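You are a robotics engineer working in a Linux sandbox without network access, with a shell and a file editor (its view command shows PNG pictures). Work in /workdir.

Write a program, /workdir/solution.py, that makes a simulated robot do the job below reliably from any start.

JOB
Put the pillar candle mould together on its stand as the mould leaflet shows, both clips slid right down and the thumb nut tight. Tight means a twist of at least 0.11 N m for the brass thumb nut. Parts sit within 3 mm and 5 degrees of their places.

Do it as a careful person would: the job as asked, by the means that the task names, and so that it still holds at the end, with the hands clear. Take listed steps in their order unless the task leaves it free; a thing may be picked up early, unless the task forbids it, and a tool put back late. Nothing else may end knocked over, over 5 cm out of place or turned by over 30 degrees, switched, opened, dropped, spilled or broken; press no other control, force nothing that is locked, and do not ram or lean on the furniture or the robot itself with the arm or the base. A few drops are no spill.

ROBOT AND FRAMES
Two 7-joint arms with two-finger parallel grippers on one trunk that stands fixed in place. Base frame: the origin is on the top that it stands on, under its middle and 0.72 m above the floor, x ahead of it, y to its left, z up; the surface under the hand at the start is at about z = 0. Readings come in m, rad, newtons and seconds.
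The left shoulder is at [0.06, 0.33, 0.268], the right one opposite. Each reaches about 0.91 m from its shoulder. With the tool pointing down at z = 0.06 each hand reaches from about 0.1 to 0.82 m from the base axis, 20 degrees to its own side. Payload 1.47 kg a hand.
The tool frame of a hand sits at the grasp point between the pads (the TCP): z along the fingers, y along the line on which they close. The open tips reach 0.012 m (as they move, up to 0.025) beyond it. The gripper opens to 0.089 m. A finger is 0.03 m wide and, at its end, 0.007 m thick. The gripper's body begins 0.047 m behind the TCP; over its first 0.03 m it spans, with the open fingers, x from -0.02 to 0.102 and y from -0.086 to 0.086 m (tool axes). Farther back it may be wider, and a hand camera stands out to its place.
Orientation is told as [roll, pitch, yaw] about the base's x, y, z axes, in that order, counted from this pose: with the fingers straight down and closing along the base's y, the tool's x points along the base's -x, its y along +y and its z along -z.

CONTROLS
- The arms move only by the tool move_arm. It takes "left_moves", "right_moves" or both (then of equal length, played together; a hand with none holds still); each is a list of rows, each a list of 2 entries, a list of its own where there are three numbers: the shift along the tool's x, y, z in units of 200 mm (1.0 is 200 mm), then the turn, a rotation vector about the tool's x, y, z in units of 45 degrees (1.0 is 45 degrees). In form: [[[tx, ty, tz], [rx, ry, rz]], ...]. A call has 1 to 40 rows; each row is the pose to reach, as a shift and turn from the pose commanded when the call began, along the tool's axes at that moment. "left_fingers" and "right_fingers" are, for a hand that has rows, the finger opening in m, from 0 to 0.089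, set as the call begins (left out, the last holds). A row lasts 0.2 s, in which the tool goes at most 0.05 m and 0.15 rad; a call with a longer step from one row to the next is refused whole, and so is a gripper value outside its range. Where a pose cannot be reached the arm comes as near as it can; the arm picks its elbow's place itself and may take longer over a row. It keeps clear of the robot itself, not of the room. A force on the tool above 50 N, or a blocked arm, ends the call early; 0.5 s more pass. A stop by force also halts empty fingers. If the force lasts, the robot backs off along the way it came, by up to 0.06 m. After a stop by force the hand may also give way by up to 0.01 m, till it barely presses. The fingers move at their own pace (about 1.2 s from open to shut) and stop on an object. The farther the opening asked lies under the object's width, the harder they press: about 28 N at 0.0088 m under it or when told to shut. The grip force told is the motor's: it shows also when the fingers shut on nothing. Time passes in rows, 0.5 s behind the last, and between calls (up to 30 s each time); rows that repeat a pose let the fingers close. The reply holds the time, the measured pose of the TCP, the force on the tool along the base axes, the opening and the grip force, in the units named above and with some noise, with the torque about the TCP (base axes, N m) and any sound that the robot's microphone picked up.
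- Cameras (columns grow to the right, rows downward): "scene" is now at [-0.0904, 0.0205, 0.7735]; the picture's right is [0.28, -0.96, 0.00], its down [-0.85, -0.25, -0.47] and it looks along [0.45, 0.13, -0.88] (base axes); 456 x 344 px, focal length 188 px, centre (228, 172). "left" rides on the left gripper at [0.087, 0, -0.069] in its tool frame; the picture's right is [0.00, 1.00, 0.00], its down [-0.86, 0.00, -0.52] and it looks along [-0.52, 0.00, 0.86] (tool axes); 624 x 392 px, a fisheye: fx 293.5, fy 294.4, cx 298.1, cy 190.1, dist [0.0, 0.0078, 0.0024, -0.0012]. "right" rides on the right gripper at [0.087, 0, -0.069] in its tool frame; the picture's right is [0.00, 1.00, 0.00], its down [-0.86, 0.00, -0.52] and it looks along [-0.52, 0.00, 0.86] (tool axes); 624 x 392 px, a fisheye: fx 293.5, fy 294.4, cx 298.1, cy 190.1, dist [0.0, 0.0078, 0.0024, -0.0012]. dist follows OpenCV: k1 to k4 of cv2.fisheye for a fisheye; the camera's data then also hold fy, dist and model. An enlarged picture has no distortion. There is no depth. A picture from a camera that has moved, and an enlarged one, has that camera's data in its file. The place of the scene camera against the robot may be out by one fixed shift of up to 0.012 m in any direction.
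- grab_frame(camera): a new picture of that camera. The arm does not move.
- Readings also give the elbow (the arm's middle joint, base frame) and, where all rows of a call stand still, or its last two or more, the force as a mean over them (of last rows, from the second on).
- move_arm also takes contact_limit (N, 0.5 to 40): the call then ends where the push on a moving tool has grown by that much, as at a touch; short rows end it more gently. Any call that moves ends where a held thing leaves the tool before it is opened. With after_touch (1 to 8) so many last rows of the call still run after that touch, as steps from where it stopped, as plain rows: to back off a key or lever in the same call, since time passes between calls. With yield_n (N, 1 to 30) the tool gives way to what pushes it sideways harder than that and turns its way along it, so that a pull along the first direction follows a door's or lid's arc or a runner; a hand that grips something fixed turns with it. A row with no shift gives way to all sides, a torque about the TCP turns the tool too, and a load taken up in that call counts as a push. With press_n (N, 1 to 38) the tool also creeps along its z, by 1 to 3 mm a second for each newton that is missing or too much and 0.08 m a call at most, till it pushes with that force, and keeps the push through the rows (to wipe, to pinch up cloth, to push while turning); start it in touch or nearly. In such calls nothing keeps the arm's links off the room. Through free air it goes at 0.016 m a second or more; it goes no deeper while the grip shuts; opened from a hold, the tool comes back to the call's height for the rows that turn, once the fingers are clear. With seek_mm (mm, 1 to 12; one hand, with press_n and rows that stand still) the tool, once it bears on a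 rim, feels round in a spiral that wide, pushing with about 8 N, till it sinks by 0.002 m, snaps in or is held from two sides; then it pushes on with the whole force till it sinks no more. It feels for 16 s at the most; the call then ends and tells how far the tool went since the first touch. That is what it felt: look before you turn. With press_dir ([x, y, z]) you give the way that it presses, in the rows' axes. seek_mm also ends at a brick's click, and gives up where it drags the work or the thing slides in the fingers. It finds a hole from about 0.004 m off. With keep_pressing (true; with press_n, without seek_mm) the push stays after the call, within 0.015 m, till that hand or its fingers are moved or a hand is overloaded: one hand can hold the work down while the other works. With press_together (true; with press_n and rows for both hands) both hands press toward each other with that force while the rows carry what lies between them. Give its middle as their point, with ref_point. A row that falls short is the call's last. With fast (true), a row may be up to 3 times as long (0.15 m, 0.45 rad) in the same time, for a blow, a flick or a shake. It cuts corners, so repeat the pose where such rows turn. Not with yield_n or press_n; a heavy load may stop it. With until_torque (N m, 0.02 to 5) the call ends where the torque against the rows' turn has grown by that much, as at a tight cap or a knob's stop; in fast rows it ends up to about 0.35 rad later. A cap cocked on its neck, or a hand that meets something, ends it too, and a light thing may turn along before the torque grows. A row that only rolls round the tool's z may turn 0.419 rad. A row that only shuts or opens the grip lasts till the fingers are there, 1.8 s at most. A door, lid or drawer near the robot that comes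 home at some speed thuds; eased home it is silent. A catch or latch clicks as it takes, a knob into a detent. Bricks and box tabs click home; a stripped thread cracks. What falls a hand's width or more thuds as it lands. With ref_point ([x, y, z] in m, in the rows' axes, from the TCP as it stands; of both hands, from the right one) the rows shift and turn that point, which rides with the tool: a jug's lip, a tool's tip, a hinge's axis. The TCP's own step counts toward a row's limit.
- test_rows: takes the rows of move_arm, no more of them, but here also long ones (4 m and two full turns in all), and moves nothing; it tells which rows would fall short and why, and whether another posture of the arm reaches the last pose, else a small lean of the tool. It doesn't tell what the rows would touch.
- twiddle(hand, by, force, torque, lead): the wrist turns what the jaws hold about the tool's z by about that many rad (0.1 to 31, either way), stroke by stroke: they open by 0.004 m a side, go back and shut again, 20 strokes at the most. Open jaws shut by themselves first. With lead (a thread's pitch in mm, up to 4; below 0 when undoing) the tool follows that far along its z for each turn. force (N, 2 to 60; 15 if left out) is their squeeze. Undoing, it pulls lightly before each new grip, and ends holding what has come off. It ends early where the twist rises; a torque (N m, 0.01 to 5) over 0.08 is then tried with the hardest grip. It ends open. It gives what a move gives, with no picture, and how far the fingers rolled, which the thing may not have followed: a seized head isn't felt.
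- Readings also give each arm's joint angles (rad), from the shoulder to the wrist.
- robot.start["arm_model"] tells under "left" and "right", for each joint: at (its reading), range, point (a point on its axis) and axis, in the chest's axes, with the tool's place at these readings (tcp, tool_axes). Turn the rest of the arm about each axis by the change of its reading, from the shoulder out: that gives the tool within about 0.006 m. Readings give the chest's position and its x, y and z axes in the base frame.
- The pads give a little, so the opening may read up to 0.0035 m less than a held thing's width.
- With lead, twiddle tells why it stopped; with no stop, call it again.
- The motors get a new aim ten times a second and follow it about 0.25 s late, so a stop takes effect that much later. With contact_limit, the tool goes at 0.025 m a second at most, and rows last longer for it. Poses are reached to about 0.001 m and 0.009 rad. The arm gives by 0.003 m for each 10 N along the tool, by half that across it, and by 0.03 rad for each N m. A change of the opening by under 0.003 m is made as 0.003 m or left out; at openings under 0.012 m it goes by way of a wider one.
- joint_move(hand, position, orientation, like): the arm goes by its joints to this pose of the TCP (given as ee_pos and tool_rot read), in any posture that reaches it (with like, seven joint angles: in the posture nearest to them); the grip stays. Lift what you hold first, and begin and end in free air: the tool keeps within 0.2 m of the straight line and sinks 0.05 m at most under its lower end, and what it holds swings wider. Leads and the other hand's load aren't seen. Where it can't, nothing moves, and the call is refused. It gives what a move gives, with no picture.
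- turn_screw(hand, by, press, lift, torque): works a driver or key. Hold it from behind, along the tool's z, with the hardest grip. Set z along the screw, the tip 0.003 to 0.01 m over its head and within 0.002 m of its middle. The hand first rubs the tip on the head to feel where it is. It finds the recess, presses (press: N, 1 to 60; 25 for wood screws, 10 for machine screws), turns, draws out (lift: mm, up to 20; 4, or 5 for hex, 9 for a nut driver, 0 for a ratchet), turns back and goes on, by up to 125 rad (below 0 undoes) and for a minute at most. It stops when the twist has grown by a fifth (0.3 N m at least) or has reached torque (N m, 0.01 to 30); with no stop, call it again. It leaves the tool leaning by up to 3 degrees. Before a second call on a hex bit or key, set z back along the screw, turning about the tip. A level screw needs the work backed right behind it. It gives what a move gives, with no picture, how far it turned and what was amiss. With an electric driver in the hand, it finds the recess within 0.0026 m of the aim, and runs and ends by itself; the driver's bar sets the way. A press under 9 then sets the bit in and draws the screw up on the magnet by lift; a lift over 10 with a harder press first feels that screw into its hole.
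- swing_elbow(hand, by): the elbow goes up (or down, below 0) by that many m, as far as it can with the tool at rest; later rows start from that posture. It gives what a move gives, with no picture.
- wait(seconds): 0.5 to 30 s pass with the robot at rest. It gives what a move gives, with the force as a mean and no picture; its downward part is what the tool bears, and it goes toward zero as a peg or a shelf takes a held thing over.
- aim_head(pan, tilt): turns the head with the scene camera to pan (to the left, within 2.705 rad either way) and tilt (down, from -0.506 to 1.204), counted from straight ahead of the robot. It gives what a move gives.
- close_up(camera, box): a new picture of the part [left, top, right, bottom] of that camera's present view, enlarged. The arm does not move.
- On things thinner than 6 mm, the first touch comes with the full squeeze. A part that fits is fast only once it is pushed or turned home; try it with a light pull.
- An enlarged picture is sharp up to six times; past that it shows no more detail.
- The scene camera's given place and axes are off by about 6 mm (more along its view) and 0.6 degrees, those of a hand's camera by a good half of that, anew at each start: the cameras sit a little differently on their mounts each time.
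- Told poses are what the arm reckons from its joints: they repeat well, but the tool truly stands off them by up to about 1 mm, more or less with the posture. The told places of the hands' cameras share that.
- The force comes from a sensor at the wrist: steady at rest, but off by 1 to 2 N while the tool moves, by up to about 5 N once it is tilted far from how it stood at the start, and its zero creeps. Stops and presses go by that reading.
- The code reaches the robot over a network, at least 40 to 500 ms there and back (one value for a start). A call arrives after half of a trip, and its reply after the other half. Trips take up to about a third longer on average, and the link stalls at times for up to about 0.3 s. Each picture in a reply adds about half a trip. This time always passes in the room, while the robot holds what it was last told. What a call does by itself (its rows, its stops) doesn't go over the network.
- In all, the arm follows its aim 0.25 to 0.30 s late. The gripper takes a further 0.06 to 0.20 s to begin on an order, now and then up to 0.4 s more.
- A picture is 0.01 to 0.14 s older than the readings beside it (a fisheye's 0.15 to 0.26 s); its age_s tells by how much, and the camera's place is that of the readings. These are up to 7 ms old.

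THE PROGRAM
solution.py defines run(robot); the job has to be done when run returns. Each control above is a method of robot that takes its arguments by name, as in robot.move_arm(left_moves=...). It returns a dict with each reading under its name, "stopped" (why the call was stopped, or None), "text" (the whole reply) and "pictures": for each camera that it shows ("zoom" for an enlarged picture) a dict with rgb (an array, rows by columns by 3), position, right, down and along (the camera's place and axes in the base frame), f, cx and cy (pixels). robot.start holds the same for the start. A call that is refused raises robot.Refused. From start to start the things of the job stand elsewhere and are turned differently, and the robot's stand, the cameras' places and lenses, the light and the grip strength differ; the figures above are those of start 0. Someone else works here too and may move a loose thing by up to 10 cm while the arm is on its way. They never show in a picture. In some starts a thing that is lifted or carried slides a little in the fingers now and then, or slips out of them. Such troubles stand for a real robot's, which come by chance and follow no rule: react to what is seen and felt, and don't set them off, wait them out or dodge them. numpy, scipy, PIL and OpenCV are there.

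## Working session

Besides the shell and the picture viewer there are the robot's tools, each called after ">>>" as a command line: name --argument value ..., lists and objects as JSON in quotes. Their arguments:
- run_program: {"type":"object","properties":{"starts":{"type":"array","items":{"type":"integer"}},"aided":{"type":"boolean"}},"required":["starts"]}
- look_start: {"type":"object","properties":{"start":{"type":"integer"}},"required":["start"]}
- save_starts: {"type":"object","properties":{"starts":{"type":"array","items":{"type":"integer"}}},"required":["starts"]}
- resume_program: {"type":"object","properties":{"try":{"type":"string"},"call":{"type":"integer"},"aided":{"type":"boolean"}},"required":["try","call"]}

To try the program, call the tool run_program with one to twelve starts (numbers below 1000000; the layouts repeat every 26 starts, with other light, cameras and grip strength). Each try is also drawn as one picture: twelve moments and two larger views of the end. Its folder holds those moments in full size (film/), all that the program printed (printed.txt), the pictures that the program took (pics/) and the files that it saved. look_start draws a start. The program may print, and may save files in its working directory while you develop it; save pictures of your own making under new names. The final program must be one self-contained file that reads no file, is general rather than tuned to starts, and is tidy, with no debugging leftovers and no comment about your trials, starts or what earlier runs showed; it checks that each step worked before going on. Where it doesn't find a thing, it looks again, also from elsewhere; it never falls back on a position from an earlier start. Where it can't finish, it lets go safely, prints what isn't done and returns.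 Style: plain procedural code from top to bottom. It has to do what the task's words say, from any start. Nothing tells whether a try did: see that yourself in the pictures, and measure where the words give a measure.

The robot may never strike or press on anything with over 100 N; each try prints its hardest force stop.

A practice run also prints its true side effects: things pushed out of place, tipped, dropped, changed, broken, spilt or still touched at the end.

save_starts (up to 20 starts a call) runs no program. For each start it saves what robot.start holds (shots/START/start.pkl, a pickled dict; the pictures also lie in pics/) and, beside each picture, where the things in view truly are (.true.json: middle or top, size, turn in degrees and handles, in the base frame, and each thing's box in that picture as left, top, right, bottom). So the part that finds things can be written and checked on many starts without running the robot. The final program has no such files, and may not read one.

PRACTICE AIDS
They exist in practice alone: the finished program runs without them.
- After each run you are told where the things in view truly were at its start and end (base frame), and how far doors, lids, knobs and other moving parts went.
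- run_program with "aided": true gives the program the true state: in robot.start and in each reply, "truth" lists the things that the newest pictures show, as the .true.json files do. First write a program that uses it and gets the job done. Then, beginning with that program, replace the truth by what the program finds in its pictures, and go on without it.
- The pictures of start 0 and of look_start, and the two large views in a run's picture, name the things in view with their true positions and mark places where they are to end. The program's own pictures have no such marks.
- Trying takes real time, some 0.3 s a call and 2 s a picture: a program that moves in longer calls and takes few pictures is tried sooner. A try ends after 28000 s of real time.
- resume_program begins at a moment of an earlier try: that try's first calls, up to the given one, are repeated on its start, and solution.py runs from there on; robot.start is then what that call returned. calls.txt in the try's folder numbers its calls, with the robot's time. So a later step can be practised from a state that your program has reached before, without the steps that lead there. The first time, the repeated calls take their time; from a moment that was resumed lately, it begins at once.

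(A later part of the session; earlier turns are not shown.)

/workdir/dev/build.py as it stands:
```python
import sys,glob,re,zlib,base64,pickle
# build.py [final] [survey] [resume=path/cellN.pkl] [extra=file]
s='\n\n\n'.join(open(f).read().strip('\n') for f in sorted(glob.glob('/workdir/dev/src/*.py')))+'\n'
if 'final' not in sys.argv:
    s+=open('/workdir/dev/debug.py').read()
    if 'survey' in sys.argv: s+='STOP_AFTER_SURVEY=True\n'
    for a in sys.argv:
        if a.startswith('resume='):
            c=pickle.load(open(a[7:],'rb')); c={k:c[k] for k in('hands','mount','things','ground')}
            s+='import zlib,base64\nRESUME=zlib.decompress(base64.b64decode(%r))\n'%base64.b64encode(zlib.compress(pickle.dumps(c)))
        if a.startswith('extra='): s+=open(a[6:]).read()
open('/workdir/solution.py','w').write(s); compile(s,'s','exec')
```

```bash
cd /workdir && wc -l dev/src/*.py dev/debug.py dev/build.py
```

```text
  160 dev/src/10_shapes.py
   98 dev/src/15_parts.py
  245 dev/src/20_arms.py
  186 dev/src/30_edges.py
  194 dev/src/40_seeing.py
   85 dev/src/45_ground.py
  221 dev/src/50_planning.py
  204 dev/src/60_handling.py
   84 dev/src/70_job.py
   92 dev/debug.py
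   12 dev/build.py
 1581 total
```

```bash
cd /workdir/dev && cat src/10_shapes.py src/15_parts.py src/20_arms.py
```

```text
"""Assemble the pillar candle mould: seal, two halves, two clips, collar, centring bar, thumb nut.

Parts are found by colour in the hand cameras and measured by fitting their edges. Poses are 4 x 4
matrices in the base frame, in metres; the shapes of the parts are drawn in millimetres.
"""
from functools import cache
from itertools import product

import cv2
import numpy as np
from scipy.ndimage import distance_transform_edt
from scipy.optimize import least_squares
from scipy.spatial import cKDTree
from scipy.spatial.transform import Rotation

MM = 0.001
DEG = np.pi / 180
X, Y, Z = np.eye(3)


# ---------------------------------------------------------------- poses

def frame(position=(0, 0, 0), turn=(0, 0, 0)):
    pose = np.eye(4)
    pose[:3, :3] = cv2.Rodrigues(np.array(turn, float))[0]
    pose[:3, 3] = position
    return pose


def turned(turn):
    return frame(turn=turn)


def raised(pose, height):
    return frame(height * Z) @ pose


def inverse(pose):
    return np.linalg.inv(pose)


def carry(pose, points):
    """The points, given in the pose's frame, in the frame that the pose is given in."""
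    return np.asarray(points) @ pose[:3, :3].T + pose[:3, 3]


def turn_of(pose):
    return Rotation.from_matrix(pose[:3, :3]).as_rotvec()


def twist_of(pose):
    return np.r_[pose[:3, 3], turn_of(pose)]


def apart(pose, other):
    """The distance and the angle between two poses."""
    step = twist_of(inverse(pose) @ other)
    return np.array([norm(step[:3]), norm(step[3:])])


def nudged(pose, twist):
    return pose @ frame(twist[:3], twist[3:])


def norm(vectors):
    return np.linalg.norm(vectors, axis=-1)


def unit(vectors):
    return vectors / np.maximum(norm(vectors), 1e-12)[..., None]


def angle_between(a, b):
    return np.arccos(np.clip(unit(a) @ unit(b), -1, 1))


def wrapped(angle):
    return (angle + np.pi) % (2 * np.pi) - np.pi


def heading(vector):
    return np.arctan2(vector[1], vector[0])


def spun_like(pose, other):
    """The pose, turned about its own z to lie nearest to the other one."""
    step = inverse(pose) @ other
    return pose @ turned(np.arctan2(step[1, 0] - step[0, 1], step[0, 0] + step[1, 1]) * Z)


def first(pair):
    return pair[0]


def expect(condition, trouble):
    if not condition:
        raise RuntimeError(trouble)


# ---------------------------------------------------------------- shapes of the parts

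def loft(sections, ring=False):
    """A solid through like cross-sections, as vertices and triangles; open ends are capped in strips."""
    sections = np.array(sections, float) * MM
    count, n = sections.shape[:2]
    quads = [[i * n + j, i * n + (j + 1) % n, (i + 1) % count * n + (j + 1) % n, (i + 1) % count * n + j]
             for i in range(count if ring else count - 1) for j in range(n)]
    if not ring:
        cap = np.array([[j, j + 1, n - 2 - j, n - 1 - j] for j in range(n // 2 - 1)])
        quads += list(cap[:, ::-1]) + list(cap + (count - 1) * n)
    quads = np.array(quads)
    vertices, faces = sections.reshape(-1, 3), np.vstack([quads[:, [0, 1, 2]], quads[:, [0, 2, 3]]])
    return vertices, faces if np.linalg.det(vertices[faces]).sum() > 0 else faces[:, ::-1]


def lathe(profile, sides=40):
    angles = np.arange(sides) * 2 * np.pi / sides
    return loft([[(r * np.cos(a), r * np.sin(a), z) for r, z in profile] for a in angles], ring=True)


def extrude(*levels):
    return loft([[(x, y, z) for x, y in outline] for z, outline in levels])


def block(x0, x1, y0, y1, z0, z1):
    outline = [(x0, y0), (x1, y0), (x1, y1), (x0, y1)]
    return extrude((z0, outline), (z1, outline))


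def skin(triangles):
    """Points scattered over the triangles, about three to the square millimetre."""
    chance = np.random.default_rng(0)
    areas = norm(np.cross(triangles[:, 1] - triangles[:, 0], triangles[:, 2] - triangles[:, 0])) / 2
    owners = chance.choice(len(areas), int(3 * areas.sum() / MM ** 2), p=areas / areas.sum())
    return (chance.dirichlet([1, 1, 1], len(owners))[:, :, None] * triangles[owners]).sum(1)


def thinned(points, spacing):
    return points[np.unique(np.rint(points / spacing) @ [1, 1e3, 1e6], return_index=True)[1]]


def shape(solids, rounded=(), spacing=2.5 * MM):
    """A part's surface, and points along its edges with their direction and both face normals."""
    samples = []
    for vertices, faces in solids:
        corners = vertices[faces]
        normals = unit(np.cross(corners[:, 1] - corners[:, 0], corners[:, 2] - corners[:, 0]))
        owner = {(f[k], f[(k + 1) % 3]): n for f, n in zip(faces, normals) for k in range(3)}
        for (a, b), normal in owner.items():
            run = vertices[b] - vertices[a]
            if a < b and abs(normal @ owner[b, a]) < 0.9995 and norm(run) > 0.1 * MM:
                count = max(1, round(norm(run) / spacing))
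                samples += [(vertices[a] + run * (k + 0.5) / count, unit(run), normal, owner[b, a])
                            for k in range(count)]
    points, runs, left, right = np.array(samples).transpose(1, 0, 2)
    triangles = np.vstack([vertices[faces] for vertices, faces in [*solids, *rounded]])
    surface = thinned(skin(triangles), MM)
    return dict(points=points, runs=runs, normals=(left, right), sharp=(left * right).sum(1) < 0.9,
                middle=(points.min(0) + points.max(0)) / 2, triangles=triangles, surface=surface,
                sparse=thinned(surface, 3 * MM), corners=thinned(triangles.reshape(-1, 3), MM))


def stand_solids():
    """Origin on the bench under the rod, x along the line of the flanges."""
    ring = [(28.5, 14), (28.5, 19), (30.5, 22), (35, 22), (35, 19), (35, 14)]
    guide = [(6, 14), (6, 19), (8, 22), (14, 22), (14, 19), (14, 14)]
    solids = [lathe([(0.01, 14), (2.5, 14), (2.5, 130.8), (1.5, 132), (0.01, 132)], 24)]
    for side in (1, -1):
        solids.append(loft([[(r * np.cos(a), side * r * np.sin(a), z) for r, z in ring]
                            for a in np.linspace(22, 158, 19) * DEG]))
        solids += [loft([[(end * x, side * y, z) for y, z in guide] for x in (31, 45)]) for end in (1, -1)]
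    return solids


def half_solid():
    """Origin at the foot of the mould's axis, y toward the round back. The beads taper at the top."""
    outer = [(27.9 * np.cos(a), 27.9 * np.sin(a)) for a in np.linspace(0.1077, np.pi - 0.1077, 25)]
    inner = [(24.85 * np.cos(a), 24.85 * np.sin(a)) for a in np.linspace(np.pi - 0.008, 0.008, 25)]
    levels = [(z, [(40, bead), (36, bead), (36, 3), *outer, (-36, 3), (-36, bead), (-40, bead),
                   (-40, 0.2), (-37, 0.2), (-36, 0.2), *inner, (36, 0.2), (37, 0.2), (40, 0.2)])
              for z, bead in ((0, 5.5), (74, 5.5), (80, 3.05))]
    return extrude(*levels)


def clip_solid():
    """Origin under the middle, the closed back toward x. The slot flares at both ends."""
    levels = []
    for z, flare in ((0, 1.2), (2, 0), (68, 0), (70, 1.2)):
        jaw = [(2.8, 6.1 + flare), (-2.4, 6.1 + flare), (-2.4, 3.7 + flare), (-5.9, 3.7 + flare), (-5.9, 9.5),
               (5.8, 9.5)]
        outline = jaw + [(x, -y) for x, y in jaw[::-1]]
        levels.append((z, outline[3:] + outline[:3]))
    return extrude(*levels)


def drilled(length, width, profile):
    """A block with a hole down its middle; the profile gives the hole's radius from the top down."""
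    rim = [(length / 2, y * width / 2) for y in (-1, -0.5, 0, 0.5)]
    rim += [(length / 2, width / 2)] + [(x * width / 2, width / 2) for x in (0.5, 0, -0.5)]
    rim += [(-x, -y) for x, y in rim]
    angles = (np.arange(16) - 2) * np.pi / 8
    return loft([[(x, y, 0), (x, y, profile[0][1])] + [(r * np.cos(a), r * np.sin(a), z) for r, z in profile]
                 for (x, y), a in zip(rim, angles)], ring=True)


def telltale(solid, flip):
    """A finely sampled shape with only those edges that tell a part from the same part upside down."""
    model = shape([solid], spacing=0.6 * MM)
    differs = cKDTree(carry(flip, model["points"])).query(model["points"])[0] > 0.8 * MM
    model.update({key: model[key][differs] for key in ("points", "runs", "sharp")},
                 normals=[normal[differs] for normal in model["normals"]])
    return model


BAR = drilled(76, 16, [(2.95, 10), (2.95, 1.4), (4.35, 0)])
SHAPES = {
    "stand": shape(stand_solids(), rounded=[block(-70, 70, -55, 55, 0, 14)]),
    "seal": shape([lathe([(4.5, 0), (24.4, 0), (24.4, 9), (21.5, 12), (2.95, 12), (2.95, 2)])]),
    "half": shape([half_solid()]),
    "clip": shape([clip_solid()]),
    "collar": shape([lathe([(20.5, 0), (22.5, 0), (24.3, 7), (29.5, 7), (29.5, 25), (26.9, 25)])]),
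    "bar": shape([BAR]),
    "nut": shape([lathe([(2.8, 0), (12, 0), (13, 1), (13, 11), (12, 12), (2.8, 12)], 32)]),
    "socket": shape([drilled(40, 40, [(13, 18), (12, 17), (12, 0)])]),
    "arm base": shape([lathe([(0.01, 0), (64, 0), (64, 9), (48, 9), (48, 200), (0.01, 200)], 16)]),
}
ROUND = ("seal", "collar", "nut")

# The half turns that leave a part looking the same, or nearly so.
FLIPS = {"half": frame((0, 0, 0.08), np.pi * Y), "bar": frame((0, 0, 0.01), np.pi * X),
         "clip": frame((0, 0, 0.07), np.pi * X), "nut": frame((0, 0, 0.012), np.pi * X)}
TELLTALES = {"half": telltale(half_solid(), FLIPS["half"]), "bar": telltale(BAR, FLIPS["bar"])}

# The ways in which a thing can rest, as quarter turns from upright.
RESTS = {"stand": [0 * X], "seal": [0 * X, X, 2 * X], "half": [0 * X, -X, X], "clip": [0 * X, X, Y, -Y],
         "collar": [0 * X, X, 2 * X], "bar": [0 * X, X], "nut": [0 * X, X]}

# Where the parts belong, in the stand's frame and in the leaflet's order.
SEATS = {
    "seal": [frame((0, 0, 0.014))],
    "half": [turned(a * Z) @ frame((0, 0, 0.014)) for a in (0, np.pi)],
    "clip": [turned(a * Z) @ frame((0.0378, 0, 0.022)) for a in (0, np.pi)],
    "collar": [frame((0, 0, 0.087))],
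    "bar": [frame((0, 0, 0.112))],
    "nut": [frame((0, 0, 0.122))],
}
ROD_TIP = 0.132


def resting(kind, quarters):
    """The pose of a thing that rests in this way with its middle over the origin."""
    pose = turned(quarters * np.pi / 2)
    middle = carry(pose, SHAPES[kind]["middle"])
    return frame((-middle[0], -middle[1], -carry(pose, SHAPES[kind]["corners"])[:, 2].min())) @ pose


def points_of(thing, which="sparse"):
    return carry(thing["pose"], SHAPES[thing["kind"]][which])
# ---------------------------------------------------------------- arms

HANDS = ("left", "right")
SIDE = {"left": 1, "right": -1}
POINTING_DOWN = np.diag([-1.0, 1, -1, 1])
UPPER_ARM, FOREARM = 0.298, 0.351
WIDE = 0.089
OVERHEAD = 0.33


def note(cell, reply):
    """Keep a reply's readings, and pull the commanded poses back to them where a hand was stopped."""
    cell["reading"] = reply
    for hand in HANDS:
        aim, now = cell["aim"].setdefault(hand, tool_pose(cell, hand)), tool_pose(cell, hand)
        if norm(aim[:3, 3] - now[:3, 3]) > 1.5 * MM:
            aim[:3, 3] = now[:3, 3]
        if norm(turn_of(inverse(aim) @ now)) > 0.02:
            aim[:3, :3] = now[:3, :3]
    return reply


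def tool_pose(cell, hand):
    turn = Rotation.from_euler("xyz", cell["reading"][hand + "_tool_rot"]).as_rotvec()
    return frame(cell["reading"][hand + "_ee_pos"], turn) @ POINTING_DOWN


def opening(cell, hand):
    return cell["reading"][hand + "_opening"]


def force(cell, hand):
    return np.array(cell["reading"][hand + "_contact_force"])


def shoulder(cell, hand):
    start = cell["robot"].start
    return np.array(start["arm_model"][hand]["point"][0]) + start["chest position"]


def tip_reach(gap):
    """How far the finger tips lie beyond the TCP at this opening: the fingers swing on 55 mm links."""
    return np.sqrt(0.055 ** 2 - (gap / 2 - 0.009) ** 2) - 0.030


def hand_boxes(gap):
    """Lower and upper corners, in the tool frame, of boxes round the hand. The pads come first."""
    side, tip = gap / 2 / MM, tip_reach(gap) / MM
    finger = [(-16, side, tip - 38, 16, side + 7, tip), (-8, side, tip - 42, 8, side + 13, tip - 9),
              (-15, side + 2, tip - 47, 15, side + 17, tip - 39), (-15, side + 2, tip - 53, 15, side + 23, tip - 47),
              (-15, side / 2 + 4, -90, 15, side + 34, tip - 53), (-7, side, -90, 7, 0.8 * side + 53, tip - 59)]
    boxes = [box for x0, y0, z0, x1, y1, z1 in finger
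             for box in ((x0, y0, z0, x1, y1, z1), (x0, -y1, z0, x1, -y0, z1))]
    boxes += [(-23, -52, -70, 31, 52, -47), (-29, -52, -100, 34, 52, -70), (-40, -52, -300, 40, 52, -100),
              (-58, -19, -126, -29, 19, -82), (75, -14, -101, 112, 14, -66), (34, -7, -128, 60, 7, -103),
              (60, -7, -115, 88, 7, -90)]
    return np.array(boxes).reshape(-1, 2, 3) * MM


def between(start, end, length=0.04, angle=0.13):
    """Poses from after start up to end, in steps no longer than this."""
    step = twist_of(inverse(start) @ end)
    count = int(max(1, np.ceil(norm(step[:3]) / length), np.ceil(norm(step[3:]) / angle)))
    return [nudged(start, step * k / count) for k in range(1, count + 1)]


def rows_for(cell, hand, poses):
    steps = [twist_of(inverse(cell["aim"][hand]) @ pose) for pose in poses]
    return [[(step[:3] / 0.2).tolist(), (step[3:] / (45 * DEG)).tolist()] for step in steps]


def send(cell, hand, poses, fingers=None, **options):
    """One call of move_arm, with a row for each pose."""
    options[hand + "_moves"] = rows_for(cell, hand, poses)
    if fingers is not None:
        options[hand + "_fingers"] = float(np.clip(fingers, 0, WIDE))
    reply = cell["robot"].move_arm(**options)
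    cell["aim"][hand] = poses[-1].copy()
    return note(cell, reply)


def move(cell, hand, waypoints, fingers=None, length=0.04, **options):
    """Go through the waypoints; True if the hand got to the last one."""
    starts = [cell["aim"][hand]] + waypoints[:-1]
    poses = [pose for start, end in zip(starts, waypoints) for pose in between(start, end, length)]
    poses.append(waypoints[-1])
    while poses:
        turns = [norm(turn_of(inverse(cell["aim"][hand]) @ pose)) for pose in poses[:40]]
        count = next((k for k, turn in enumerate(turns) if turn > 2.9), len(turns))
        if send(cell, hand, poses[:count], fingers, **options)["stopped"]:
            return False
        poses, fingers = poses[count:], None
    return all(apart(waypoints[-1], tool_pose(cell, hand)) < [4 * MM, 2 * DEG])


def set_fingers(cell, hand, gap):
    rows = 3 + int(abs(gap - opening(cell, hand)) / 0.014)
    send(cell, hand, [cell["aim"][hand]] * rows, gap)


def press_down(cell, hand, newtons, rows=8):
    aim = cell["aim"][hand]
    send(cell, hand, [aim] * rows, press_n=float(newtons), press_dir=(-aim[2, :3]).tolist())


def in_reach(cell, hand, waypoints):
    try:
        reply = cell["robot"].test_rows(**{hand + "_moves": rows_for(cell, hand, waypoints)})
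    except cell["robot"].Refused:
        return False
    return "fall short" not in reply["text"]


def strain(cell, hand, poses):
    """How awkward these tool poses are for the arm with its elbow up; infinite where it can't take them."""
    along = poses[..., :3, 2]
    wrist = flange = poses[..., :3, 3] - 0.247 * along - shoulder(cell, hand)
    for _ in range(4):
        span = norm(wrist)
        dip = np.arccos(np.clip((FOREARM ** 2 + span ** 2 - UPPER_ARM ** 2) / (2 * FOREARM * span), -0.1, 1))
        dip = np.minimum(dip - np.arcsin(wrist[..., 2] / span), 80 * DEG)[..., None]
        forearm = unit(wrist * [1, 1, 0]) * np.cos(dip) - Z * np.sin(dip)
        outward = forearm - (forearm * along).sum(-1, keepdims=True) * along
        wrist = flange - 0.076 * unit(outward)
    roll = np.arccos(np.clip((unit(outward) * poses[..., :3, 0]).sum(-1), -1, 1))
    tilt = np.arccos(np.clip(-along[..., 2], -1, 1))
    cost = (tilt / (45 * DEG)) ** 2 + (roll / 2.3) ** 4 + 20 * np.maximum(0, np.abs(span - 0.34) - 0.18)
    cost = cost + 4 * np.maximum(0, 0.45 - norm(outward))
    return np.where((tilt < 65 * DEG) & (roll < 2.8) & (span > 0.104) & (span < 0.63), cost, np.inf)


def arm_terms(cell, hand, pose):
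    """A pose as seen from the shoulder: bearing, distance, height, lean (2) and roll from camera-outward."""
    offset = pose[:3, 3] - shoulder(cell, hand)
    local = turned(-heading(offset) * Z) @ pose
    lean = unit(np.cross(-Z, local[:3, 2])) * angle_between(-Z, local[:3, 2])
    roll = -heading((turned(-lean) @ local)[:3, 0])
    return np.array([heading(offset), norm(offset[:2]), pose[2, 3], lean[0], lean[1], roll])


def arm_pose(cell, hand, terms):
    bearing, distance, height, lean_x, lean_y, roll = terms
    pivot = frame(shoulder(cell, hand) * [1, 1, 0], bearing * Z)
    return pivot @ frame((distance, 0, height), (lean_x, lean_y, 0)) @ turned(np.pi * X) @ turned(roll * Z)


def wrist_roll(cell, hand):
    """The hand's present roll, counted through as the last joint counts it."""
    joint = -SIDE[hand] * cell["reading"][hand + "_joint angles"][6]
    return joint + wrapped(arm_terms(cell, hand, cell["aim"][hand])[5] - joint)


def swing(cell, hand, start, roll, goal):
    """Poses from start to goal that go round the shoulder, and the roll at their end."""
    here, there = arm_terms(cell, hand, start), arm_terms(cell, hand, goal)
    here[5] = roll
    if abs(wrapped(there[5] - roll)) < 0.5:
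        there[5] = roll + wrapped(there[5] - roll)
    count = int(np.max(np.abs(there - here) / [0.13, 0.05, 0.1, 0.2, 0.2, 0.35])) + 1
    bulge = np.clip(0.27 - (here[1] + there[1]) / 2, 0, 0.03 * norm((there - here)[[0, 3, 4, 5]]))
    poses = []
    for share in np.linspace(0, 1, count + 1):
        terms = here + share * (there - here)
        terms[1] += bulge * np.sin(share * np.pi)
        poses.append(arm_pose(cell, hand, terms))
    return poses, there[5]


def swing_over(cell, hand, goal, height):
    """Take the open hand to the goal, keeping to this height on the way."""
    poses = swing(cell, hand, cell["aim"][hand], wrist_roll(cell, hand), goal)[0]
    return move(cell, hand, [raised(pose, max(0, height - pose[2, 3])) for pose in poses] + [goal], WIDE)


def lookout(cell, hand, bearing, distance=0.27):
    """A pose above everything from which the camera looks down; the bearing counts outward, in degrees."""
    return arm_pose(cell, hand, (SIDE[hand] * bearing * DEG, distance, OVERHEAD, 0, -15 * DEG, 0))


def park(cell, hand, bearing=20):
    """Lift the empty hand above everything and bring the arm back to its side, elbow up."""
    home = lookout(cell, hand, bearing)
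    arrived = all(apart(home, tool_pose(cell, hand)) < 0.02) or swing_over(cell, hand, home, OVERHEAD)
    if not arrived or abs(cell["reading"][hand + "_joint angles"][2]) > 0.25:
        orientation = Rotation.from_rotvec(turn_of(home @ POINTING_DOWN)).as_euler("xyz")
        note(cell, cell["robot"].joint_move(hand=hand, position=home[:3, 3].tolist(), orientation=orientation.tolist(),
                                            like=[-bearing * DEG, -0.9, 0, 2.5, 0, 1.3, 0]))
        move(cell, hand, [home])


# ---------------------------------------------------------------- hand cameras

def box_triangles(boxes):
    return np.vstack([vertices[faces] for vertices, faces in (block(*box.T.ravel() / MM) for box in boxes)])


def view_from(cell, hand, picture):
    """A picture with its camera's corrected pose, and the hand's own outline as a screen before it."""
    axes = np.array([picture["right"], picture["down"], picture["along"]]).T
    told = frame(picture["position"], Rotation.from_matrix(axes).as_rotvec())
    tool = tool_pose(cell, hand)
    boxes = hand_boxes(opening(cell, hand))[:13] + np.array([[-1], [1]]) * MM
    return dict(rgb=picture["rgb"], told=told, pose=told @ cell["mount"][hand],
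                focal=np.array([picture["f"], picture.get("fy", picture["f"])]),
                centre=np.array([picture["cx"], picture["cy"]]) - 0.5,
                fisheye=picture.get("model") == "fisheye", dist=np.array(picture.get("dist", [0])),
                screens=carry(tool, box_triangles(boxes)))


def wide_view(cell, hand):
    return view_from(cell, hand, cell["robot"].grab_frame(camera=hand)["pictures"][hand])


def present_view(cell, hand):
    """How the camera stands now, without taking a picture."""
    view = view_from(cell, hand, cell["lens"][hand])
    return dict(view, pose=tool_pose(cell, hand) @ cell["camera"][hand] @ cell["mount"][hand])


def close_view(cell, hand, points, margin=8 * MM):
    """An enlarged picture of these points, with its edges."""
    wide = present_view(cell, hand)
    pixels = np.clip(project(wide, points), 0, wide["rgb"].shape[1::-1])
    half = np.ptp(pixels, axis=0) / 2 + margin / pixel_size(wide, points.mean(0))
    half = np.maximum(half, 50 * half / half.max())
    middle = (pixels.min(0) + pixels.max(0)) / 2
    box = np.clip([middle - half, middle + half], 0, wide["rgb"].shape[1::-1])
    view = view_from(cell, hand, cell["robot"].close_up(camera=hand, box=box.astype(int).ravel().tolist())["pictures"]["zoom"])
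    find_edges(view)
    return view


def new_cell(robot):
    """All that the program knows about the robot and the bench."""
    cell = dict(robot=robot, hands=HANDS, aim={}, mount={hand: np.eye(4) for hand in HANDS}, camera={}, lens={},
                things=[], held=None, focus=None, ground=new_ground())
    cell["last hand"] = "right"
    note(cell, robot.start)
    for hand in HANDS:
        cell["lens"][hand] = robot.start["pictures"][hand]
        cell["camera"][hand] = inverse(tool_pose(cell, hand)) @ view_from(cell, hand, cell["lens"][hand])["told"]
        cell["things"].append(new_thing("arm base", frame(shoulder(cell, hand) * [1, 1, 0])))
    return cell
```

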